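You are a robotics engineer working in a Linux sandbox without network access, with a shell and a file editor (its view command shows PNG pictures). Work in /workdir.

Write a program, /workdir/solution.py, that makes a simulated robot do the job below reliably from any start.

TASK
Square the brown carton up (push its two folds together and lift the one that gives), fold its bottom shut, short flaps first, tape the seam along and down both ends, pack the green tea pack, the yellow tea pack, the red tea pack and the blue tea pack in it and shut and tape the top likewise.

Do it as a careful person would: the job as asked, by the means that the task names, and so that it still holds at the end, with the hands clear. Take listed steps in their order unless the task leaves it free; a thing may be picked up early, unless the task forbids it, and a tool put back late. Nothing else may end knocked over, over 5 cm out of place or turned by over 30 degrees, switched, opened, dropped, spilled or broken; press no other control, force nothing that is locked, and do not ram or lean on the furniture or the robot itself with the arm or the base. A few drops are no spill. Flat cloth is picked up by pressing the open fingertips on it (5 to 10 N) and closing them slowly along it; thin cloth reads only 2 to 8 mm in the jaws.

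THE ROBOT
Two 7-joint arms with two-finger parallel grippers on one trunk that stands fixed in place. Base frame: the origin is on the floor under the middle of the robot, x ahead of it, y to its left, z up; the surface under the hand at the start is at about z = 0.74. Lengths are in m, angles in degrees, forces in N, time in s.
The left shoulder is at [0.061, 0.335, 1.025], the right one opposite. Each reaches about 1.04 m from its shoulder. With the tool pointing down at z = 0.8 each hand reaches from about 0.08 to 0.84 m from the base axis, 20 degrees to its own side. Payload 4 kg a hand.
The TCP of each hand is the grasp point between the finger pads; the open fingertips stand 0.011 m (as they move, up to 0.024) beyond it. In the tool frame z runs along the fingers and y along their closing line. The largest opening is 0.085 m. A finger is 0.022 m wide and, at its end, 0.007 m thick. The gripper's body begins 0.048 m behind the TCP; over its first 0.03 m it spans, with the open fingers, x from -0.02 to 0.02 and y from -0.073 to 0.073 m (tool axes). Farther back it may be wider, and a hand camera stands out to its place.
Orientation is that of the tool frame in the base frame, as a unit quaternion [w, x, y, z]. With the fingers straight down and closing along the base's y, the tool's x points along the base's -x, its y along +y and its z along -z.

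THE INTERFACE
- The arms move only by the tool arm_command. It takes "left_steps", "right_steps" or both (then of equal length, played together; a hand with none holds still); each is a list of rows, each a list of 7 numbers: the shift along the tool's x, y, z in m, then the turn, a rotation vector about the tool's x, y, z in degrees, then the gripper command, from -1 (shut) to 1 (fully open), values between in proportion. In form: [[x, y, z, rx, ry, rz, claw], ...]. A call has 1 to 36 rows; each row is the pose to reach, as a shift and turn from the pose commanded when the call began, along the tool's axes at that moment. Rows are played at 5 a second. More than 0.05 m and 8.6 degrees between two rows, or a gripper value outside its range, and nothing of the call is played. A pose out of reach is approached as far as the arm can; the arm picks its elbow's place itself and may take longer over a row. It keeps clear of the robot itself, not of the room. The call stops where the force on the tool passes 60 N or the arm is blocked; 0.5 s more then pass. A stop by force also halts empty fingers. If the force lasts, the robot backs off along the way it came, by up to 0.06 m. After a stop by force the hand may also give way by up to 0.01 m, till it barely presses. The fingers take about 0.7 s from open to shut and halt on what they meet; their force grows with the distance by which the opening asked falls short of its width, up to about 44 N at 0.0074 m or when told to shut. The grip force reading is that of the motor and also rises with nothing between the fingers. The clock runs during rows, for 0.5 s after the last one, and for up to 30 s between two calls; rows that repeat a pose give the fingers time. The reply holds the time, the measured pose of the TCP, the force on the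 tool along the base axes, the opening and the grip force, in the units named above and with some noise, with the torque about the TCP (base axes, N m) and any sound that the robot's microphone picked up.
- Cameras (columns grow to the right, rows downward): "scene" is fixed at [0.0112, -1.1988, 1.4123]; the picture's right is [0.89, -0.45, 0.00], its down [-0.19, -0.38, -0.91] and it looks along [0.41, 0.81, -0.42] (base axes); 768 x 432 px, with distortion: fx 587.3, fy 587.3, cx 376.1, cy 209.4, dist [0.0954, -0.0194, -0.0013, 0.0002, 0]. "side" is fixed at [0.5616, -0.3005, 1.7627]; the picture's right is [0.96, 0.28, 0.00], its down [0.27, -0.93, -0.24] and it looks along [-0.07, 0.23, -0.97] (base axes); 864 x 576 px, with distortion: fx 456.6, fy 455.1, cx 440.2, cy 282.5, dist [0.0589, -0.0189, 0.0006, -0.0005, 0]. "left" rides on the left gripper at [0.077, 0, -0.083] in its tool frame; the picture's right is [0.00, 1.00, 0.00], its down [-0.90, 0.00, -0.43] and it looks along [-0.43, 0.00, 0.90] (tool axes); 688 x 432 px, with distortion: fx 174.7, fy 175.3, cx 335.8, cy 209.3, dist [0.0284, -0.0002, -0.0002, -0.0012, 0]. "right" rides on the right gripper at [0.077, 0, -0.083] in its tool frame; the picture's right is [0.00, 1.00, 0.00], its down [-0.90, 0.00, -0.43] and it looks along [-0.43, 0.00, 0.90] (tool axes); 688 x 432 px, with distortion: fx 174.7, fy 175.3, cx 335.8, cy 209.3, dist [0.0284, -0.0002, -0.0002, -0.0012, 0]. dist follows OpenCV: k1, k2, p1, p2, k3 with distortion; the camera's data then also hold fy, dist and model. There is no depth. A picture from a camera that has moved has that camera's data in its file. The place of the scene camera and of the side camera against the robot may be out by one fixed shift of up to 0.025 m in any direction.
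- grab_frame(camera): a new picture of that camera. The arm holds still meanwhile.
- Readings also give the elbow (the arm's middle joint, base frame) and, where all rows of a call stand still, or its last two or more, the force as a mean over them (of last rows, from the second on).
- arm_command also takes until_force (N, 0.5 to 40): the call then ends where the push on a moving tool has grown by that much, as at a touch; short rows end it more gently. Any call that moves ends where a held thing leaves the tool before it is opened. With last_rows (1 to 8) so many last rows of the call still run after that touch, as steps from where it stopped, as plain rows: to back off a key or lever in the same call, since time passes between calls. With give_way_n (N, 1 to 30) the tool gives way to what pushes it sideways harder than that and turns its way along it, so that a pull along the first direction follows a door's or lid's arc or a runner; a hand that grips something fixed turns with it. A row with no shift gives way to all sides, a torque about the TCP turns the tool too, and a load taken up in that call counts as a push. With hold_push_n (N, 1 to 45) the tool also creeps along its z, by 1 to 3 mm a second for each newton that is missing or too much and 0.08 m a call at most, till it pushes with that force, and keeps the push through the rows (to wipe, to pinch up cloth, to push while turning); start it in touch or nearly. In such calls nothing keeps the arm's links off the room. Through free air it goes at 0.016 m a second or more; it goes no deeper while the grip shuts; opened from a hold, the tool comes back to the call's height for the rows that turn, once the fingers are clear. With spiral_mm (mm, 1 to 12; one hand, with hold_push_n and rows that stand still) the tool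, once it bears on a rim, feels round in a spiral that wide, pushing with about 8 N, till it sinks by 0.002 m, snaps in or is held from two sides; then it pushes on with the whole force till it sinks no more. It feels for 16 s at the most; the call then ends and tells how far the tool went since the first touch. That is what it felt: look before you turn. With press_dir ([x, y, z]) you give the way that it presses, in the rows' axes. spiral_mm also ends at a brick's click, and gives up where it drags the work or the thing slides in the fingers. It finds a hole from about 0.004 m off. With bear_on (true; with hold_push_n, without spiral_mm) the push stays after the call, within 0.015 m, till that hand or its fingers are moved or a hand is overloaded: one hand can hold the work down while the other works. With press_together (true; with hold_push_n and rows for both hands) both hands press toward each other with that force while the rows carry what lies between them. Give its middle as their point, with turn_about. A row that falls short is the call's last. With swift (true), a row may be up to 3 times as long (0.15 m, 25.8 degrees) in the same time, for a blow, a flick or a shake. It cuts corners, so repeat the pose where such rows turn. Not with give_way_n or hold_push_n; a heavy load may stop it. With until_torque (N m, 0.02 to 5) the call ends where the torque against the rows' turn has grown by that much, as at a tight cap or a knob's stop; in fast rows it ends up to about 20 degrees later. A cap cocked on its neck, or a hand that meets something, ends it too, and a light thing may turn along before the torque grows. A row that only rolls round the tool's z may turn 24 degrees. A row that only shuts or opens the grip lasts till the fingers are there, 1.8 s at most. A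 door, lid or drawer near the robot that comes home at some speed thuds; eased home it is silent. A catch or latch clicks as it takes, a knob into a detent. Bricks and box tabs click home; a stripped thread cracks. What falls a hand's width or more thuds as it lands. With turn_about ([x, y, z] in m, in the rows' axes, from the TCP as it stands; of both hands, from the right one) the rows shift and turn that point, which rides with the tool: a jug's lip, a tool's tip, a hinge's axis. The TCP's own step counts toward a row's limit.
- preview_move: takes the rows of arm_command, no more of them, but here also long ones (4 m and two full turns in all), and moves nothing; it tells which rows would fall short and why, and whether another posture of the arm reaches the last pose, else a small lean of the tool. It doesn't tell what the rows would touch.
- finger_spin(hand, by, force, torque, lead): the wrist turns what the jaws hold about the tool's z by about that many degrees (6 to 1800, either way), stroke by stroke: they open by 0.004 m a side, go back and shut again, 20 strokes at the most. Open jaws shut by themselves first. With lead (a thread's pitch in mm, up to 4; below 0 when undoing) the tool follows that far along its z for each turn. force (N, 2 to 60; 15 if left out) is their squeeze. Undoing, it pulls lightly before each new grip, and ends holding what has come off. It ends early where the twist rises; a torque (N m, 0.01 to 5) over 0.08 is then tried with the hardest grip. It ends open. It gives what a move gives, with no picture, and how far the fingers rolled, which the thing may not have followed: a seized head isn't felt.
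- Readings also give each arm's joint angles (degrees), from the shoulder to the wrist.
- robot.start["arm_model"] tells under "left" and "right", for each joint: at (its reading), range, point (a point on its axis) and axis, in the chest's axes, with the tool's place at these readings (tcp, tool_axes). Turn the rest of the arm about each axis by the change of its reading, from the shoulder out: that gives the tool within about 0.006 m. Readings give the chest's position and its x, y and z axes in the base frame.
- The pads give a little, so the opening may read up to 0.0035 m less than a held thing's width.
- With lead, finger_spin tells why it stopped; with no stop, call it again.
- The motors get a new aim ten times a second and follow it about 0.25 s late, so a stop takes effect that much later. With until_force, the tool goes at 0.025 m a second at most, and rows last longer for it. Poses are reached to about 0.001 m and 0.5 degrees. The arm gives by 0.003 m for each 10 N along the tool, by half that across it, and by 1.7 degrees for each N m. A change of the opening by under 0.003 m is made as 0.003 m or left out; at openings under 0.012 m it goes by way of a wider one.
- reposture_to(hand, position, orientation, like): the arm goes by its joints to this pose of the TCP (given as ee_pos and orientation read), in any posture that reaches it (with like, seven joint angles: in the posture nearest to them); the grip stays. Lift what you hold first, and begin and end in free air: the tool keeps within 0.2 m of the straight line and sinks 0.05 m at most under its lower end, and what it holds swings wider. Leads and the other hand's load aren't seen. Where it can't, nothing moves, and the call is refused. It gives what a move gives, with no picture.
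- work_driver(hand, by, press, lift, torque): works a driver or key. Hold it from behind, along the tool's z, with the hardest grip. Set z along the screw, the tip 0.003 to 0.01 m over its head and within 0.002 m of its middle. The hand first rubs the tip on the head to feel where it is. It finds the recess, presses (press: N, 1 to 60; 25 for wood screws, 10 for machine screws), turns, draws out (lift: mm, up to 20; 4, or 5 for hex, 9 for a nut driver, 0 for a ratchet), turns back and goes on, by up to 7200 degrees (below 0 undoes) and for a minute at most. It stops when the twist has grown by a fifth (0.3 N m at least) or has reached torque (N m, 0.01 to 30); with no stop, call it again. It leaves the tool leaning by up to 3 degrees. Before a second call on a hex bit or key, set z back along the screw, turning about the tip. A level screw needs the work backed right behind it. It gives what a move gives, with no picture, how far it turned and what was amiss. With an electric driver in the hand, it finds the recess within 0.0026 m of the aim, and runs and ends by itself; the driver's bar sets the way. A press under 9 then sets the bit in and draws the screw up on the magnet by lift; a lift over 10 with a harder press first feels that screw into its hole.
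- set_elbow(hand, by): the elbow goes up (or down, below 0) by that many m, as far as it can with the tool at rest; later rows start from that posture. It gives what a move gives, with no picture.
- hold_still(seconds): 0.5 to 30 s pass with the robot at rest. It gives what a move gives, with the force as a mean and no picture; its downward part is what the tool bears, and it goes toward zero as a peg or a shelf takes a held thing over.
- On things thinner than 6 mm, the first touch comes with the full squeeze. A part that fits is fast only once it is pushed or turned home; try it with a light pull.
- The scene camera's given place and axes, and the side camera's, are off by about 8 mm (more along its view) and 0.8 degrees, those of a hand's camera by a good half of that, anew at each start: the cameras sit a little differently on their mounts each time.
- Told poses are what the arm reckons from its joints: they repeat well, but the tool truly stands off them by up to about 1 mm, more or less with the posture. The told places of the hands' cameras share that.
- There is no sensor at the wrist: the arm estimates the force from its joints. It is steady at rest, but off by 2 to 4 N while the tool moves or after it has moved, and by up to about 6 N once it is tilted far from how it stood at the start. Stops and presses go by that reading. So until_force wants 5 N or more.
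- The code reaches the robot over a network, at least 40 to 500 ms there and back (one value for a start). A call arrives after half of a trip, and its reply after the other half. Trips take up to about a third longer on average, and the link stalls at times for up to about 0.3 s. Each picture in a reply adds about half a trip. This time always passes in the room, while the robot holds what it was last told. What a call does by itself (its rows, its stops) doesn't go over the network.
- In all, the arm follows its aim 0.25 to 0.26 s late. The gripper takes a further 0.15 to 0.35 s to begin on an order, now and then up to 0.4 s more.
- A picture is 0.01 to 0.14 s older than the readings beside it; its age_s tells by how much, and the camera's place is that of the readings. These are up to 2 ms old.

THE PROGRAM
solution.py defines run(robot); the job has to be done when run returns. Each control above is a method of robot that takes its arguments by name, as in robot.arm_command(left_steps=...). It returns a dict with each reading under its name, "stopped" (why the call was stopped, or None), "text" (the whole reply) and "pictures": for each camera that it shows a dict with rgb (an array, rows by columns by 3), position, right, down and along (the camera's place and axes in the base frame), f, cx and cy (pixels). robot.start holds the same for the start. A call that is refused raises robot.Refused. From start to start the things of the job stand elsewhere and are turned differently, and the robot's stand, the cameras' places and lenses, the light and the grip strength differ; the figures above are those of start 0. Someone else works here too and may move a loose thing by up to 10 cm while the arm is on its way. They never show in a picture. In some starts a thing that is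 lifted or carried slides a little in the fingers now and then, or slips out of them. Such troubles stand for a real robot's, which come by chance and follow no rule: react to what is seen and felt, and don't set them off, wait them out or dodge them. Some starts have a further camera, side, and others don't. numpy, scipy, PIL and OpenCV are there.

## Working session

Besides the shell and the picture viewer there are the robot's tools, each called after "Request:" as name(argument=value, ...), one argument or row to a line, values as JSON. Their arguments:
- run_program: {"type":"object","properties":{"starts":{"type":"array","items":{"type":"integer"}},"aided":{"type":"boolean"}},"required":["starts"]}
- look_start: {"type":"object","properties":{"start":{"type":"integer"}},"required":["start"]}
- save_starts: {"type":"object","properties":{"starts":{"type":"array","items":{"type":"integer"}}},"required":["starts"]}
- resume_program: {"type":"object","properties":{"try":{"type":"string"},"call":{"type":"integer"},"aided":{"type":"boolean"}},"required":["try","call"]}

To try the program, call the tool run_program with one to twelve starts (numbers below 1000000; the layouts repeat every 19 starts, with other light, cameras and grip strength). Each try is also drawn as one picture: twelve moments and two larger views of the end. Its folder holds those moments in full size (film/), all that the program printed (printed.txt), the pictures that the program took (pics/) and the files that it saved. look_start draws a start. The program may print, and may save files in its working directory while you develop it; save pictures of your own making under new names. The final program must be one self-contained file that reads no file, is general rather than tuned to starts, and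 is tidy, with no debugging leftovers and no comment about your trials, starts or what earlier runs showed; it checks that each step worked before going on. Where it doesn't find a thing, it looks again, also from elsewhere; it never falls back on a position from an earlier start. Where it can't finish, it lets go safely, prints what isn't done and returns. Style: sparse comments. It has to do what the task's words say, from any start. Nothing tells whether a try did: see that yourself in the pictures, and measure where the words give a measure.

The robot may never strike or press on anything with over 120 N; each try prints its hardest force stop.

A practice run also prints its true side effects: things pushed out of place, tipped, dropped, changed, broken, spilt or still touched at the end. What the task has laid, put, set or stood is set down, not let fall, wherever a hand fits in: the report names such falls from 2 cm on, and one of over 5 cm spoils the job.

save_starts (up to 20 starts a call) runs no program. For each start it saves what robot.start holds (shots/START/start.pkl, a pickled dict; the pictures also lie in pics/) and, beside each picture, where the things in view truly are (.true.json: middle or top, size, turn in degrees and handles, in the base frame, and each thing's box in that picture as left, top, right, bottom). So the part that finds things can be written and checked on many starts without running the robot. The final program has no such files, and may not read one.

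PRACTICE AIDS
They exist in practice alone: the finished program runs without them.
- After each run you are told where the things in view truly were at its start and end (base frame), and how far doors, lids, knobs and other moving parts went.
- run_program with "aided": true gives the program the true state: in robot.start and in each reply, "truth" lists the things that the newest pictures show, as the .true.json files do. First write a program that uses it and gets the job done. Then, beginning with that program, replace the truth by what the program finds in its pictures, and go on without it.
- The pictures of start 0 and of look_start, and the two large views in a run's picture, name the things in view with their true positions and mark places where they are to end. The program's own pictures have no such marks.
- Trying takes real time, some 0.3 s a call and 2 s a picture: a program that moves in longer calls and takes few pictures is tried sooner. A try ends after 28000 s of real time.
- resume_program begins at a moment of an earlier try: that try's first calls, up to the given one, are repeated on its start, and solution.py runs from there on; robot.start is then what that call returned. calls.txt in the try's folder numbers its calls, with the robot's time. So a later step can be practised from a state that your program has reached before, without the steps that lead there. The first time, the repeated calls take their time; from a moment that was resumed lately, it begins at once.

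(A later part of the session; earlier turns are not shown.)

```bash
cd /workdir && ls && wc -l src/*.py && cat mk && ls tries 2>/dev/null | tail -5
```

```text
__pycache__
dev
ed.py
exp
last
lg
lib.py
mk
mont.py
nt
old_src
pics
py
runs
shots
sm
solution.py
src
start0
summ.py
tmp
  148 src/arms.py
  109 src/base.py
  120 src/bench.py
   64 src/box.py
   71 src/cam.py
   64 src/eyes.py
   81 src/fit.py
  226 src/folder.py
   93 src/job.py
  133 src/kin.py
  281 src/packer.py
   66 src/room.py
  105 src/see.py
   93 src/shapes.py
  186 src/taper.py
 1840 total
#!/usr/bin/env python3
"""./mk [last=N] [until=expr] [troubles=N] [run=44_start9 call=N] [probe=file]   or   ./mk final"""
import sys,glob,base64,pickle,py_compile,os
os.chdir('/workdir')
parts='base kin arms box cam shapes fit eyes room see bench folder taper packer job'.split()
src=''.join(open(f'src/{p}.py').read() for p in parts)
if sys.argv[1:]!=['final']:
    dev={k:(v if k in('run','until','probe') else eval(v)) for k,v in (a.split('=',1) for a in sys.argv[1:])}
    if 'run' in dev:
        d=glob.glob(f"runs/0*{dev['run']}")[0]
        dev['state']=base64.b64encode(open(f"{d}/state{dev['call']:03d}.pkl",'rb').read()).decode(); print('resume',d,'call',dev['call'])
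    if dev.get('probe'): src+=open(f"dev/{dev['probe']}.py").read()
    src+=open('dev/wrap.py').read()+f'\nDEV = {dev!r}\n'
open('solution.py','w').write(src); py_compile.compile('solution.py',doraise=True)
```

```bash
cd /workdir && cat src/packer.py src/job.py
```

```text
SLOTS = ((-1, 1), (1, 1), (-1, -1), (1, -1))
CARRY = TABLE + 0.28


def pack_grip(back, closing):
    """A tool pose in the pack's frame, with the hand toward `back` and the fingers closing along an axis."""
    depth = (vec(*PACK) / 2 / (np.abs(back) + 1e-9)).min() - 0.006
    return pose(depth * back, aim(-back, np.cross(back, closing)))


def pack_grips(T):
    """Grips from above on a pack with that pose."""
    for closing in (X, -X, Y, -Y, Z, -Z):
        if abs(T[2, :3] @ closing) < 0.5:
            top = unit(T[2, :3] - closing * (T[2, :3] @ closing))
            for lean, askew in itertools.product(range(-45, 46, 15), (0, 12, -12)):
                yield pack_grip(turn(closing, lean) @ top, closing) @ pose(rot=turn(X, askew))


def squared(grip):
    """The grip once the pack has turned to lie flat on the pads."""
    closing = np.round(grip[:3, 1])
    return pose(grip[:3, 3], aim(np.cross(grip[:3, 0], closing), grip[:3, 0]))


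def rest_for(grip):
    """How a pack in that grip is best set down: upright if the hand can lean so far."""
    back = -grip[:3, 2] * (1, 1, 1.1)
    k = np.abs(back).argmax()
    return aim(np.sign(back[k]) * np.eye(3)[k], np.round(grip[:3, 1])).T


def width(grip):
    return PACK[np.abs(grip[:3, 1]).argmax()]


def corner(T):
    return tuple(np.sign(T[:2, 3]))


class Packer(Bench):
    """The steps with the tea packs. The poses of those that are stowed are kept in the carton's frame."""

    grip = sits = None

    def inside(self, T):
        return self.box.sealed and (np.abs((inv(self.box.middle()) @ T)[:2, 3]) < HALF).all()

    def lack(self, T, colour, gap=OPEN):
        """By how many mm the hand lacks room at that pose and just before it."""
        balls = np.vstack([hand_balls(at, gap) for at in (T, T @ pose(-0.04 * Z), shifted(T, 0.06 * Z))])
        return 1000 * max(0, 0.003 - clearance(balls, self.things(colour) + self.room.leaflet()))

    def look_inside(self):
        self.park(L)
        views = []
        for end, row in ((-1, 1), (1, 1), (1, -1), (-1, -1)):
            over = self.box.middle() @ pose((0.06 * end, 0.035 * row + 0.05, 0), leaning(Y, 15))
            self.arms.begin({R: [raised(over, TABLE + 0.22)]}, {R: OPEN})
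            views += self.eyes.look(R)
        return views

    def seek_pack(self, colour):
        """Looks for a pack that has fallen, on the table and in the carton."""
        def on_table(shift):
            views = self.look_around(shift=shift)
            self.match_box(views, 0.05, 10)
            self.follow_things(views)
            return views, sweep_pack(views, colour, RESTS, self.things())

        def in_carton():
            views = self.look_inside()
            self.match_box(views, 0.15, 15)
            return views, sweep_inside(views, colour, self.box, self.things())

        looks = [functools.partial(on_table, shift) for shift in (0, 0.08)]
        if self.box.sealed and not self.box.lying:
            looks.insert(0 if self.inside(self.arms.at(R)) else 1, in_carton)
        found = []
        for look in looks:
            views, first = look()
            T, score = first if first[1] < 0.05 else or_tilted(views, colour, first, self.things())
            if score > PACK_SEEN and self.inside(T) == (look == in_carton):
                found.append((T, score))
                if score > 1.5 * PACK_SEEN:
                    break
        if not found:
            raise Trouble(f"the {colour} tea pack is not to be seen")
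        self.packs[colour] = best_of(found)[0]

    def find_pack(self, h, colour):
        views, others, before = self.eyes.look(h), self.things(colour), self.packs.pop(colour)
        T, score = fit_pack(views, colour, before, 0.015, 15, others)
        if score < 2 * PACK_SEEN and not self.inside(before):
            T, score = best_of([(T, 1.1 * score), sweep_pack(views, colour, RESTS, others)])
        if score < PACK_SEEN:
            raise Trouble(f"the {colour} tea pack is not where it was")
        self.packs[colour] = T
        if apart(before, T)[0] > 0.015 or off(before, T) > 0.04:
            raise Trouble(f"the {colour} tea pack has been moved")
        return T

    def descend(self, h, T, colour, speed=0.2):
        """Goes down to that pose, by touch if there is little room."""
        if self.lack(T, colour, self.arms.gap(h)) < 6:
            self.arms.move({h: T}, speed)
        elif self.arms.move({h: T}, until_force=10):
            raise Trouble(f"the hand has no room at the {colour} tea pack")

    @contextlib.contextmanager
    def carrying(self, h, colour, options, costs=None):
        """Takes the pack by the easiest of some pairs of grip and goal; at a trouble it is put back."""
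        arms = self.arms
        ends = [(self.packs[colour] @ grip, goal @ squared(grip)) for grip, goal in options]
        ways = [[A, arms.above(h, A, CARRY), arms.above(h, B, CARRY), B] for A, B in ends]
        best = self.easiest(h, ways, costs)
        grip, goal = options[best]
        self.park(L if h == R else R)
        self.hover({h: ways[best]}, {h: min(OPEN, width(grip) + 0.015)})
        self.descend(h, ways[best][0] @ pose(-0.06 * Z), colour)
        F = self.find_pack(h, colour)
        self.descend(h, F @ grip @ pose(-0.03 * Z), colour)
        self.descend(h, F @ grip, colour, 0.1)
        arms.grip({h: width(grip) - 0.0035})
        if arms.squeeze(h) < 16:
            arms.grip({h: width(grip) - 0.007})
        if not self.holds(h):
            raise Trouble(f"the fingers missed the {colour} tea pack")
        del self.packs[colour]
        self.grip, tool = squared(grip), arms.at(h)
        held = tool @ inv(self.grip)
        M, _ = search(self.eyes.look(h), pack_solids(colour, held), tool, (0.005, 0.003, 0.005, 0, 0, 0))
        self.sits = inv(tool) @ M @ held
        try:
            yield goal
        except Trouble:
            if self.holds(h):
                arms.move({h: arms.above(h, arms.aim[h], CARRY)})
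                arms.begin({h: [arms.above(h, F @ self.grip, CARRY), F @ self.grip]})
                self.set_down(h, colour, F)
                self.packs[colour] = F
            raise

    def holds(self, h):
        return self.arms.gap(h) > self.arms.opening[h] + 0.0012

    def check_hold(self, h, colour):
        if not self.holds(h):
            raise Trouble(f"the {colour} tea pack slipped out of the fingers")

    def measure_pack(self, h, colour):
        """Looks how far the pack has slid in the fingers since they took it."""
        views, tool = self.eyes.look(h), self.arms.at(h)
        self.check_hold(h, colour)
        solids, grip = pack_solids(colour, tool @ self.sits), self.grip
        best = max(PACK_SEEN, Match(views, solids).score()[0])
        for reach in ((0.004, 0, 0.02, 0, 0, 0), (0.02, 0, 0.02, 0, 30, 0)):
            M, score = search(views, solids, tool, reach)
            if score > 1.3 * best:
                best, self.grip = score, grip @ inv(M @ tool) @ tool
        return views

    def set_down(self, h, colour, goal):
        arms, T = self.arms, goal @ self.grip
        arms.move({h: [arms.above(h, T, arms.aim[h][2, 3]), shifted(T, 0.014 * Z)]}, 0.12)
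        self.check_hold(h, colour)
        arms.move({h: shifted(T, -0.003 * Z)}, 0.015, until_force=6)
        arms.grip({h: arms.gap(h) + 0.013})
        arms.move({h: T @ pose(-0.045 * Z)}, 0.08)

    def free_spot(self, colour, least):
        """A place that both hands reach, with room around it and its y over `least`."""
        shoulder, others = self.room.shoulder, self.things(colour) + self.room.leaflet()

        def merit(p):
            room = min(clearance(np.array([(*p, TABLE + z, 0) for z in (0.005, 0.05)]), others), self.room.inland(*p) + 0.02)
            return 3 * min(room, 0.085) - max(0, math.dist(p, shoulder[:2]) - 0.64) - 0.02 * math.dist(p, (0.42, self.box.y))
        return max(itertools.product(np.arange(0.3, 0.66, 0.015), np.arange(least, 0.3, 0.015)), key=merit)

    def bring(self, h, colour, least=-0.18):
        """Sets the pack down in a free spot, upright if it can."""
        def cost(grip):
            T = F @ grip
            return (self.lack(T, colour, width(grip) + 0.015) + 5 * (1 + T[2, 2]) + 6 * abs(T[2, 1])
                    + 6 * (abs(rest_for(grip)[2, 2]) < 0.5) + 10 * (width(grip) > 0.075))

        arms, F = self.arms, self.packs[colour]
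        spot, grips = self.free_spot(colour, max(least, self.box.y + 0.15)), list(pack_grips(F))
        grip = grips[self.easiest(h, [[F @ grip] for grip in grips], [cost(grip) for grip in grips])]
        goals = [resting(*spot, yaw, rest_for(grip)) for yaw in (0, 180, 45, -135, -45, 135, 90, -90)]
        costs = [self.lack(G @ squared(grip), colour) + 3 * (not self.top_grips(G, colour)) for G in goals]
        height = TABLE + 0.2 if F[1, 3] > self.box.y + 0.15 else CARRY
        with self.carrying(h, colour, [(grip, G) for G in goals], costs) as goal:
            arms.move({h: arms.above(h, arms.aim[h], height)})
            arms.begin({h: [arms.above(h, goal @ self.grip, height), goal @ self.grip]})
            self.measure_pack(h, colour)
            self.set_down(h, colour, goal)
        self.packs[colour] = goal
        self.rise(h)

    def top_grips(self, T, colour):
        """The grips by which a pack that stands so can go into the carton."""
        grips = [pack_grip(np.sign(T[2, 2]) * Z, closing) for closing in (X, -X) if abs(T[2, 2]) > 0.98]
        return [grip for grip in grips if self.lack(T @ grip, colour) < 5]

    def free_slots(self):
        return [slot for slot in SLOTS if slot not in map(corner, self.stowed.values())]

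    def release_pose(self):
        """Where the hand lets go of the next pack, tilted so that it clears the end flap."""
        end, row = self.free_slots()[0]
        taken = max((row * T[1, 3] + extent(T)[1] for T in self.stowed.values() if end * T[0, 3] > 0), default=-1)
        spot = 0.0425 * end, row * np.clip((taken + WIDE / 2) / 2, 0.0315, 0.04), PACK[2] / 2 + 0.005 + 2 * CARD - LID
        return self.box.middle() @ pose(spot, turn(Y, -9 * end)) @ pack_grip(Z, -row * X)

    def drag(self, colour, goal):
        """Slides the pack with two fingertips on its top."""
        F = self.packs.pop(colour)
        top = F[:3, 3] + extent(F)[2] * Z
        touches = [tool_at(top + aside * way, leaning(way, lean), (-0.011 * bool(lean), 0, tip(0.03)))
                   for way in (turn(Z, yaw) @ X for yaw in range(0, 360, 15))
                   for lean in (0, 10, 20) for aside in (0, 0.012, -0.012)]
        ways = [[T, goal @ inv(F) @ T] for T in touches]
        way = ways[self.easiest(R, ways, [self.lack(A, colour, 0.03) + 0.4 * self.lack(B, colour, 0.03) for A, B in ways])]
        self.park(L)
        self.hover({R: way}, {R: 0.03})
        self.descend(R, shifted(way[0], 0.008 * Z), colour)
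        self.arms.move({R: [shifted(T, -0.003 * Z) for T in way]}, 0.03, 20)
        self.rise(R)

    def settle(self, colour):
        """Counts a pack in the carton as stowed, or else moves it so that the others and the flaps have room."""
        T = inv(self.box.middle()) @ self.packs[colour]
        low = T[2, 3] + extent(T)[2] < HINGE[0] - CARD / 2
        flat = np.abs(T[2, :3]).max() > 0.98
        aside = corner(T) in self.free_slots() and (np.abs(T[:2, 3]) - extent(T)[:2] > (0, -0.011)).all()
        if low and (aside or len(self.stowed) == len(COLOURS) - 1):
            self.stowed[colour] = T
            del self.packs[colour]
        elif low and flat:
            slot = max(self.free_slots(), key=lambda s: s @ T[:2, 3])
            rot = turn(Z, -wrap(bearing(T[:, np.abs(T[2, :3]).argmin()]), 90)) @ T[:3, :3]
            spot = slot * np.minimum(HALF - CARD - extent(rot)[:2], (0.052, 0.036))
            self.drag(colour, self.box.middle() @ pose((*spot, T[2, 3]), rot))
        else:
            self.bring(R, colour)

    def stow(self):
        arms = self.arms
        colour = next(c for c in COLOURS if c not in self.stowed)
        if colour not in self.packs:
            return self.seek_pack(colour)
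        F = self.packs[colour]
        if self.inside(F):
            return self.settle(colour)
        if math.dist(F[:2, 3], self.room.shoulder[:2]) > 0.68:
            return self.bring(L, colour)
        if not self.top_grips(F, colour):
            return self.bring(R, colour)
        with self.carrying(R, colour, [(grip, self.release_pose() @ inv(grip)) for grip in self.top_grips(F, colour)]):
            before, grip = self.box.middle(), self.grip
            arms.move({R: arms.above(R, arms.aim[R], CARRY)})
            arms.begin({R: [raised(self.release_pose(), CARRY), self.release_pose()]})
            views = self.measure_pack(R, colour)
            if off(grip, self.grip) > 0.025:
                raise Trouble(f"the {colour} tea pack slid in the fingers")
            if not self.match_box(views, 0.15, 15, pack_solids(None, arms.at(R) @ inv(self.grip))):
                raise Trouble("the carton was not where it had been left")
            if off(before, self.box.middle()) < 0.008:
                self.box = placed(self.box, blend(before, self.box.middle(), 0.5) @ inv(self.box.middle()))
            goal = self.release_pose() @ inv(grip)
            self.set_down(R, colour, goal)
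        self.rise(R)
        goal = resting(*goal[:2, 3], self.box.yaw, floor=TABLE + 2 * CARD)
        T, score = fit_pack(self.eyes.look(R), colour, goal, 0.025, 25, self.things())
        if score < 1.3 * PACK_SEEN or apart(T, goal)[0] > 0.013:
            raise Trouble(f"the {colour} tea pack is not in its place in the carton")
        self.packs[colour] = T
        self.settle(colour)


class Job(Folder, Taper, Packer):
    def survey(self):
        views = self.look_around(OUTLOOKS, -0.04 * self.tries)
        self.eyes.calibrate(views)
        self.box, score = sweep_box(views, self.earlier, (0.15, 0.25), 45)
        missing = ["the carton"] * bool(score < BOX_SEEN)
        for colour in COLOURS:
            self.packs[colour], score = sweep_pack(views, colour, RESTS[:1])
            missing += [f"the {colour} tea pack"] * bool(score < PACK_SEEN)
        gun, score = sweep_gun(views, GUN_RESTS[:1])
        missing += ["the tape gun"] * bool(score < GUN_SEEN)
        if missing:
            raise Trouble("not to be seen: " + ", ".join(missing))
        self.gun, self.earlier = gun, self.box
        self.room = Room(views, self.packs.values(), gun, self.arms.chain[R].points[1])

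    def in_the_way(self):
        rooms = self.room_to_open(**self.flat_place()) if self.box.wall < 6 else {}
        return [c for c in COLOURS
                if c not in self.packs or self.packs[c][1, 3] < self.room.packs + 0.025 or rooms.get(c, 1) < 0.003]

    def clear_way(self):
        colour = self.in_the_way()[0]
        if colour not in self.packs:
            return self.seek_pack(colour)
        beside = self.flat_place()["y"] + 0.275 if self.box.wall < 6 else -1
        self.bring(L, colour, max(self.room.packs + 0.06, beside))

    def next_step(self):
        box, room = self.box, self.room
        if room is None:
            return self.survey
        if (box.lying or not box.sealed) and self.in_the_way():
            return self.clear_way
        if box.lying:
            if box.wall < 20 and not self.laid_out():
                return self.lay_out
            return self.open_up if box.wall < 6 else self.square_up if box.wall < 80 else self.roll
        if box.taped and box.sealed:
            return None
        if min(box.flaps[2:]) > 20 and not box.taped:
            if not box.near(room.tape_place(), 0.02, 4):
                return self.turn_lengthwise
            return self.seek_gun if self.gun is None else self.tape
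        if not box.near(room.work_place(), 0.12, 25):
            return self.turn_crosswise
        if box.taped:
            return self.roll
        return self.stow if box.sealed and len(self.stowed) < len(COLOURS) else self.fold

    def let_go(self):
        """Opens what is shut and draws both hands back and up."""
        arms = self.arms
        with contextlib.suppress(Trouble):
            arms.grip({h: min(OPEN, max(arms.opening[h], arms.gap(h) + 0.02)) for h in (L, R)})
            arms.move({h: T @ pose(-0.05 * Z * (T[2, 3] < self.high() - 0.01)) for h, T in arms.aim.items()}, 0.08)
        with contextlib.suppress(Trouble):
            self.rise()

    def undone(self):
        box = self.box
        folded = min(box.flaps[2:]) > 20
        done = {"squaring the carton": box.wall > 80, "folding its bottom": box.sealed or folded,
                "taping its bottom": box.sealed or box.taped}
        done |= {f"packing the {colour} tea pack": colour in self.stowed for colour in COLOURS}
        done |= {"folding its top": box.sealed and folded, "taping its top": box.sealed and box.taped}
        return [name for name in done if not done[name]]

    def attempt(self, step):
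        try:
            step()
        except (Trouble, self.arms.robot.Refused) as trouble:
            print(f"{step.__name__}: {trouble}")
            self.let_go()

    def work(self):
        counts = collections.Counter()
        while step := self.next_step():
            stage = step, len(self.undone())
            self.tries = counts[stage]
            if self.tries >= (14 if step in (self.stow, self.clear_way) else 5):
                break
            counts[stage] += 1
            self.attempt(step)


def run(robot):
    job = Job(robot)
    job.work()
    job.let_go()
    print("Not done: " + ", ".join(job.undone()) if job.undone() else "The carton is packed and taped.")
```

```bash
cd /workdir && cat src/base.py src/arms.py src/box.py src/bench.py src/room.py
```

```text
import collections
import contextlib
import dataclasses
import functools
import itertools
import math
import re

import cv2
import numpy as np
from scipy import ndimage, optimize
from scipy.spatial.transform import Rotation as Rot

L, R = "left", "right"
X, Y, Z = np.eye(3)
SIDES = ((L, -1), (R, 1))
TABLE, OPEN = 0.74, 0.085


class Trouble(Exception):
    """A step did not go as planned."""


def vec(*a):
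    return np.array(a, float)


def sind(deg):
    return math.sin(math.radians(deg))


def cosd(deg):
    return math.cos(math.radians(deg))


def wrap(deg, period=360):
    return (deg + period / 2) % period - period / 2


def bearing(v):
    return math.degrees(math.atan2(v[1], v[0]))


def unit(v):
    return np.asarray(v, float) / np.linalg.norm(v)


def turn(axis, deg):
    return Rot.from_rotvec(unit(axis) * math.radians(deg)).as_matrix()


def pose(p=(0, 0, 0), rot=None):
    T = np.eye(4)
    T[:3, 3] = p
    if rot is not None:
        T[:3, :3] = rot
    return T


def level(x, y, z, yaw):
    return pose((x, y, z), turn(Z, yaw))


def inv(T):
    return pose(-T[:3, :3].T @ T[:3, 3], T[:3, :3].T)


def carry(T, pts):
    return np.asarray(pts, float) @ T[:3, :3].T + T[:3, 3]


def shifted(T, d):
    return pose(T[:3, 3] + d, T[:3, :3])


def about(point, axis, deg):
    rot = turn(axis, deg)
    return pose(np.asarray(point, float) - rot @ np.asarray(point, float), rot)


def aim(z, x):
    """Tool axes with the fingers along z and the camera on the side of x."""
    z = unit(z)
    x = unit(np.asarray(x, float) - z * np.dot(x, z))
    return np.column_stack([x, np.cross(z, x), z])


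def tool_at(point, rot, local):
    """The pose with these axes that puts its own point `local` on `point`."""
    return pose(np.asarray(point, float) - rot @ np.asarray(local, float), rot)


def rotvec(rot):
    return Rot.from_matrix(rot).as_rotvec()


def apart(A, B):
    return (np.linalg.norm(A[:3, 3] - B[:3, 3]),
            math.degrees(np.linalg.norm(rotvec(A[:3, :3].T @ B[:3, :3]))))


def off(A, B):
    """How far two poses lie apart, with a degree counted as 2 mm."""
    return np.dot(apart(A, B), (1, 0.002))


def blend(A, B, t):
    rot = A[:3, :3] @ Rot.from_rotvec(t * rotvec(A[:3, :3].T @ B[:3, :3])).as_matrix()
    return pose(A[:3, 3] * (1 - t) + B[:3, 3] * t, rot)


def stepped(way, shift=0.05, angle=12):
    """The poses of a way after its first, with more put between them."""
    out = []
    for A, B in zip(way, way[1:]):
        d, a = apart(A, B)
        n = max(1, math.ceil(d / shift), math.ceil(a / angle))
        out += [blend(A, B, (k + 1) / n) for k in range(n)]
    return out


def raised(T, z):
    return shifted(T, max(0, z - T[2, 3]) * Z)


def worth(margin):
    return min(margin, 12 + 0.1 * margin)


class Arms:
    """Moves the hands along poses that are given in the base frame."""

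    def __init__(self, robot):
        self.robot, self.last = robot, robot.start
        chest = pose(self.last["chest position"], np.array(self.last["chest axes"]).T)
        self.chain = {h: Chain(self.last["arm_model"][h], chest) for h in (L, R)}
        self.aim = {h: self.at(h) for h in (L, R)}
        self.opening = {L: OPEN, R: OPEN}

    def at(self, h):
        w, x, y, z = self.last[h + "_orientation"]
        return pose(self.last[h + "_ee_pos"], Rot.from_quat([x, y, z, w]).as_matrix())

    def squeeze(self, h):
        return self.last[h + "_grasp_force"]

    def gap(self, h):
        return self.last[h + "_finger_gap"]

    def joints(self, h):
        return np.radians(self.last[h + "_joint angles"])

    def balls(self, h):
        return self.chain[h].balls(self.joints(h), self.gap(h), self.at(h))

    def above(self, h, T, z):
        return self.chain[h].eased(raised(T, z))

    def wait(self, seconds):
        self.last = self.robot.hold_still(seconds=seconds)

    def row(self, h, T):
        step = inv(self.aim[h]) @ T
        claw = np.clip(2 * self.opening[h] / OPEN - 1, -1, 1)
        return [float(v) for v in (*step[:3, 3], *np.degrees(rotvec(step[:3, :3])), claw)]

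    def move(self, ways, speed=0.2, spin=40, slack=0.01, **options):
        """Takes the hands together through their poses; true if it ended early at a touch."""
        ways = {h: [self.aim[h]] + (w if isinstance(w, list) else [w]) for h, w in ways.items()}
        rows = []
        for i in range(min(len(w) for w in ways.values()) - 1):
            far = np.max([apart(w[i], w[i + 1]) for w in ways.values()], 0)
            n = max(1, math.ceil(5 * max(far[0] / speed, far[1] / spin) - 1e-6))
            rows += [{h: blend(w[i], w[i + 1], (k + 1) / n) for h, w in ways.items()} for k in range(n)]
        while rows:
            part = rows[:36]
            steps = {h + "_steps": [self.row(h, r[h]) for r in part] for h in part[0]}
            self.last = self.robot.arm_command(**steps, **options)
            why, text = self.last["stopped"] or "", self.last["text"]
            wanted = self.aim | part[-1]
            self.aim = {h: self.at(h) if why or h + " hand out of reach" in text else T for h, T in wanted.items()}
            if "as was asked" in why:
                return True
            if "left the tool" in why:
                # Also told when a push merely ends, so the grip is checked by the steps themselves.
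                rest = rows[int(re.search(r"\d+", why).group()) - 1:] or rows[-1:]
                ways = {h: [r.get(h, T) for r in rest] for h, T in wanted.items()}
                return self.move(ways, speed, spin, slack, **options)
            if why or max(off(self.aim[h], T) for h, T in part[-1].items()) > slack:
                raise Trouble(why or "a pose was out of reach")
            rows = rows[36:]
        return False

    def grip(self, gaps):
        self.opening.update(gaps)
        self.move({h: self.aim[h] for h in gaps})

    def posture(self, h, way):
        """A posture that follows the way, not needlessly far from the present one, and its margin."""
        chain, path, now = self.chain[h], way[:1] + stepped(way), self.joints(h)
        best = -1e9, -1e9, now
        for q in chain.postures(way[0], now):
            cost = np.abs(q - now).max() + 5 * (q[5] * now[5] < -0.8)
            if worth(chain.margin(q)) - cost > best[0]:
                margin = chain.follow(path, q)[1]
                best = max(best, (worth(margin) - cost, margin, q), key=lambda b: b[0])
        return best[1:]

    def reposture(self, h, T, q, splits=2):
        """Goes by the joints; where that is refused, by way of a posture half way there."""
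        x, y, z, w = Rot.from_matrix(T[:3, :3]).as_quat()
        try:
            self.last = self.robot.reposture_to(hand=h, position=T[:3, 3].tolist(), orientation=[w, x, y, z],
                                                like=np.degrees(q).tolist())
        except self.robot.Refused:
            if not splits:
                raise Trouble(f"the {h} arm found no way to its next posture") from None
            half = (self.joints(h) + q) / 2
            while self.chain[h].forward(half)[0][2, 3] < TABLE + 0.4 and half[1] > -0.5:
                half[1] -= 0.1
            self.reposture(h, self.chain[h].forward(half)[0], half, splits - 1)
            return self.reposture(h, T, q, splits - 1)
        self.aim[h] = T
        if self.last["stopped"]:
            self.aim = {h: self.at(h) for h in self.aim}
            raise Trouble(self.last["stopped"])

    def lead_in(self, h, way):
        """The best path to the start of the way in the present posture, and the margin over both."""
        paths = [swing(self.aim[h], way[0], extra) for extra in (0, 1, -1)]
        return max(((p, self.chain[h].follow(p + stepped(way), self.joints(h))[1]) for p in paths), key=lambda f: f[1])

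    def begin(self, ways, gaps=None, afresh=False):
        """Brings each hand to the start of its way, in a posture that can follow all of it."""
        def aside(h, T):
            return self.above(h, shifted(T, -0.1 * dict(SIDES)[h] * (len(ways) - 1) * Y), TABLE + 0.35)

        changes = {}
        for h, way in ways.items():
            margin = 0 if afresh else self.lead_in(h, way)[1]
            if margin < 7:
                better, q = self.posture(h, [aside(h, way[0])] + way)
                if better > margin + 2:
                    changes[h] = aside(h, way[0]), q
        if changes:
            self.move({h: aside(h, self.aim[h]) for h in ways}, slack=0.1)
        for h, change in changes.items():
            self.reposture(h, *change)
        paths = {h: self.lead_in(h, way)[0] for h, way in ways.items()}
        n = max(len(p) for p in paths.values())
        self.opening.update(gaps or {})
        try:
            self.move({h: p + p[-1:] * (n - len(p)) for h, p in paths.items()}, 0.249, 42.9)
        except Trouble:
            if afresh or self.last["stopped"]:
                raise
            self.begin(ways, afresh=True)


LONG, WIDE, CARD = 0.2, 0.14, 0.0035
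HALF = (vec(LONG, WIDE) + CARD) / 2
HINGE, FLAP, SLOT = (0.047, 0.0505), 0.072, 0.0055
LID = HINGE[1] + CARD / 2
PACK = (0.07, 0.052, 0.08)
RESTS = [np.eye(3), turn(X, 90), turn(Y, 90)]
TILTS = [turn(X, a) @ rest for rest in (np.eye(3), turn(Z, 90), turn(Y, 90)) for a in range(15, 76, 15)]
COLOURS = ("green", "yellow", "red", "blue")
ROLLER = 0.012
UNFOLDED, FOLDED, SHUT = (0, 0, 0, 0), (86, 86, 36, 42), (90, 90, 90, 90)


@dataclasses.dataclass
class Box:
    """The carton. Its x runs along the long walls, its z toward the end that is worked on.

    `flaps` and `taped` tell of that end; `sealed` tells that the other end is finished.
    """

    x: float
    y: float
    yaw: float
    wall: float = 2
    flaps: tuple = UNFOLDED
    lying: bool = True
    sealed: bool = False
    taped: bool = False

    def but(self, **changes):
        return dataclasses.replace(self, **changes)

    def sheared(self, wall):
        """With another angle between the walls; one that lies on the table stays in its place."""
        shift = WIDE / 2 * (cosd(wall) - cosd(self.wall)) * self.lying
        return self.but(x=self.x + shift * cosd(self.yaw), y=self.y + shift * sind(self.yaw), wall=wall)

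    def near(self, place, far, angle):
        return math.hypot(self.x - place["x"], self.y - place["y"]) < far and abs(wrap(self.yaw - place["yaw"])) < angle

    def middle(self):
        if self.lying:
            height = CARD + WIDE / 2 * sind(self.wall)
        else:
            height = LID if self.sealed else HINGE[1] + FLAP - 0.001
        return level(self.x, self.y, TABLE + height, self.yaw)

    def frame(self):
        return self.middle() @ pose(rot=turn(X, 90 * self.lying))


def extent(T):
    """Half the size of a tea pack along the axes of the frame in which its pose is given."""
    return np.abs(T[:3, :3]) @ PACK / 2


def resting(x, y, yaw, rest=RESTS[0], floor=TABLE):
    return level(x, y, floor + extent(rest)[2], yaw) @ pose(rot=rest)


def flap_frame(i, angle):
    """On the hinge of flap i (-x, +x, -y, +y): z runs up the flap, x out of its outer face."""
    return level(0, 0, 0, (180, 0, -90, 90)[i]) @ pose((HALF[i // 2], 0, HINGE[i // 2]), turn(Y, -angle))


BOX_SEEN, PACK_SEEN, GUN_SEEN = 0.16, 0.16, 0.25
OUTLOOKS = ((0.47, 0.18, 0.35, 0, 0, 0), (0.45, 0.22, 0.3, 80, 0.1, 0.6), (0.48, 0.3, 0.35, 170, 0.45, 0),
            (0.44, 0.22, 0.3, 225, 0, 0), (0.48, 0.14, 0.3, 160, 0.4, 0.2))


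class Bench:
    """What is known of the things on the table, and the looks and moves that all steps share."""

    def __init__(self, robot):
        self.arms = Arms(robot)
        self.eyes = Eyes(robot, self.arms)
        self.box = self.earlier = Box(0.48, -0.25, -90)
        self.gun = self.room = None
        self.packs, self.stowed = {}, {}

    def named(self, *but):
        packs = self.packs | {colour: self.box.middle() @ T for colour, T in self.stowed.items()}
        solids = {colour: pack_solids(colour, T) for colour, T in packs.items()}
        solids["gun"] = [] if self.gun is None else gun_solids(self.gun)
        solids["carton"] = [] if "carton" in but else box_solids(self.box)
        return {name: some for name, some in solids.items() if name not in but}

    def things(self, *but):
        return [solid for some in self.named(*but).values() for solid in some]

    def look_around(self, outlooks=OUTLOOKS[:3], shift=0.0):
        views = []
        for x, y, z, spin, ahead, inward in outlooks:
            self.arms.begin({h: [pose((x, shift - 0.15 - s * y, max(TABLE + z, self.high() + 0.03)),
                                      aim((ahead, s * inward, -1), turn(Z, -s * spin) @ -X))] for h, s in SIDES},
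                            {L: OPEN, R: OPEN})
            views += self.eyes.look()
        return views

    def expect(self, **changes):
        """Notes what a step should have made of the carton; the next look tells whether it did."""
        self.earlier, self.box = self.box, self.box.but(**changes)

    def match_box(self, views, reach, spin, held=()):
        others = [*self.things("carton"), *held]
        box, score = sweep_box(views, self.box, (reach, reach), spin, others)
        variants = [self.earlier]
        if box.lying and not box.sealed:
            variants += [self.box.sheared(wall) for wall in (2, 12, 24, 38, 54, 70, 86)]
        elif not box.lying and not box.taped:
            variants += [self.box.but(flaps=flaps) for flaps in (UNFOLDED, (45, 45, 0, 0), FOLDED, SHUT)]
        box, _ = best_of([(box, 1.1 * score)] + [fit_box(views, b, 0.04, spin, others) for b in variants if b != self.box])
        box, score = fit_shape(views, box, others)
        if score > BOX_SEEN:
            self.box = self.earlier = box
        return score > BOX_SEEN

    def follow_things(self, views):
        """Notes where a pack or the gun has gone, if the views show its place empty."""
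        def shown(solids, name):
            match = Match(views, solids, self.things(name))
            return match.score(slack=1)[0] if match.count > 30 else math.nan

        for colour, T in self.packs.items():
            if shown(pack_solids(colour, T), colour) < 0.1:
                found, score = sweep_pack(views, colour, RESTS, self.things(colour))
                if score and shown(pack_solids(colour, found), colour) > 0.33:
                    self.packs[colour] = found
        if self.gun is not None and shown(gun_solids(self.gun), "gun") < 0.15:
            found, _ = fit_gun(views, self.gun, 0.11, 25, self.things("gun"))
            if shown(gun_solids(found), "gun") > 0.36:
                self.gun = found

    def find_box(self):
        views = self.eyes.look()
        if self.match_box(views, 0.15, 15):
            return self.follow_things(views)
        for shift in (0, -0.08):
            if self.match_box(self.look_around(shift=shift), 0.25, 60):
                raise Trouble("the carton was not where it had been left")
        raise Trouble("the carton is not to be seen")

    def high(self):
        """A height at which the hands pass over the carton."""
        return max(TABLE + 0.2, self.box.middle()[2, 3] + (0.14 if self.box.lying else 0.18))

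    def framed(self, h, way):
        """The way with a pose over its start and one over its end."""
        return [self.arms.above(h, way[0], self.high()), *way, self.arms.above(h, way[-1], self.high())]

    def hover(self, ways, gaps=None):
        self.arms.begin({h: self.framed(h, w) for h, w in ways.items()}, gaps)

    def rise(self, *hands):
        self.arms.move({h: self.arms.above(h, self.arms.aim[h], self.high()) for h in hands or (L, R)}, slack=0.05)

    def approach(self, plan, gaps):
        """Hovers over the ways that `plan` gives for the carton, till a look finds it still there."""
        step = self.next_step()
        for _ in range(4):
            before = self.box
            self.hover(plan(), gaps)
            self.find_box()
            if self.next_step() != step:
                raise Trouble("things are not as the last step should have left them")
            if off(before.middle(), self.box.middle()) < 0.035:
                return plan()
        raise Trouble("the carton does not stay in one place")

    def easiest(self, h, ways, costs=None):
        """The number of the first way that the arm follows with ease and at no cost, else of the best."""
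        best, number = -math.inf, 0
        for cost, i in sorted(zip(costs or [0] * len(ways), itertools.count()))[:90]:
            if 12 - cost > best:
                merit = min(12, self.arms.posture(h, self.framed(h, ways[i]))[0])
                merit += 3 * min(0, merit - 3) - cost
                if merit > best:
                    best, number = merit, i
        return number

    def park(self, h):
        y = self.room.packs + 0.5 if h == L else self.box.y - 0.2
        self.arms.begin({h: [pose((0.4, y, TABLE + 0.33), aim(-Z, X))]})


def votes(views, hue, grid):
    """For each point, the share of the views showing it in which it has that colour."""
    shown = np.array([view.shows(grid) for view in views])
    return (shown * [view.sample(grid, view.hue(hue)) for view in views]).sum(0) / (shown.sum(0) + 0.5)


def spots(views, hue, height, count):
    """The likeliest places on the table for a thing whose top has that colour and height."""
    grid = table_grid(0.008)
    share = ndimage.gaussian_filter(votes(views, hue, grid + height * Z) ** 2, 2)
    share -= ndimage.gaussian_filter(share, 6)
    peaks = (share == ndimage.maximum_filter(share, 11)) & (share > 0.01)
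    return grid[peaks][np.argsort(-share[peaks])[:count]]


def left_side(gun):
    return max(carry(T, shape.corners)[:, 1].max() for shape, T in gun_solids(gun))


def border(wood, F, reach, half):
    """The frame near F that has bare wood on its +x side and none on the other, all along its y."""
    line = np.array([[(x, y, 0, 1) for y in np.linspace(-half, half, 50)] for x in (0.007, -0.007)])
    for span, step in ((reach, (0.008, 0.03, 2)), ((0.008, 0.03 * bool(reach[1]), 2), (0.002, 0.01, 0.4))):
        frames = np.array([F @ level(x, y, 0, yaw) for x, y, yaw in lattice(span, step)])
        inner, outer = (wood(frames @ pts.T) for pts in line)
        F = frames[(inner - outer).mean(1).argmax()]
    return F


class Room:
    """Where there is room to work: on the table, before the leaflet, between the packs and the gun."""

    def __init__(self, views, packs, gun, shoulder):
        def wood(pts):
            return pick(share, *((pts[:, k] - grid[0, 0, k]) / 0.005 for k in (1, 0)))

        grid = table_grid(0.005)
        share = votes(views, "brown", grid).astype(np.float32)
        self.front = border(wood, level(0.3, -0.3, TABLE, 0), (0.23, 0, 22), 0.4)
        self.end = border(wood, self.front @ level(0.3, 0.55, 0, -90), (0.3, 0, 0), 0.28)
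        self.foot = border(wood, self.front @ level(0.4, 0.15, 0, 180), (0.16, 0.27, 26), 0.21)
        self.packs = max(-0.075, min(T[1, 3] for T in packs) - 0.04)
        self.gun, self.shoulder = gun, shoulder

    def edge(self, y):
        return self.front[0, 3] + (y - self.front[1, 3]) * self.front[0, 1] / self.front[1, 1]

    def inland(self, x, y):
        """How far a place lies from the table's edges."""
        return min(carry(inv(F), (x, y, TABLE))[0] for F in (self.front, self.end))

    def leaflet(self):
        return [(block(0.1, 0.5, 0.3), self.foot @ pose(rot=turn(Y, -26)) @ pose((-0.05, 0, 0.15)))]

    def work_place(self):
        y = np.clip(left_side(self.gun) + 0.215, self.packs - 0.27, self.packs - 0.215)
        return dict(x=max(0.43, self.edge(y) + 0.12), y=y, yaw=-98)

    def tape_place(self):
        """Here the seam points at the right shoulder, so that one pull lays the whole strip."""
        y = min(self.packs - 0.15, -0.2)
        x = max(0.415, self.edge(y) + 0.13)
        out = vec(x, y) - self.shoulder[:2]
        return dict(x=x, y=y, yaw=bearing(out) + np.interp(np.linalg.norm(out), (0.33, 0.52), (14, -6)) - 180)
```

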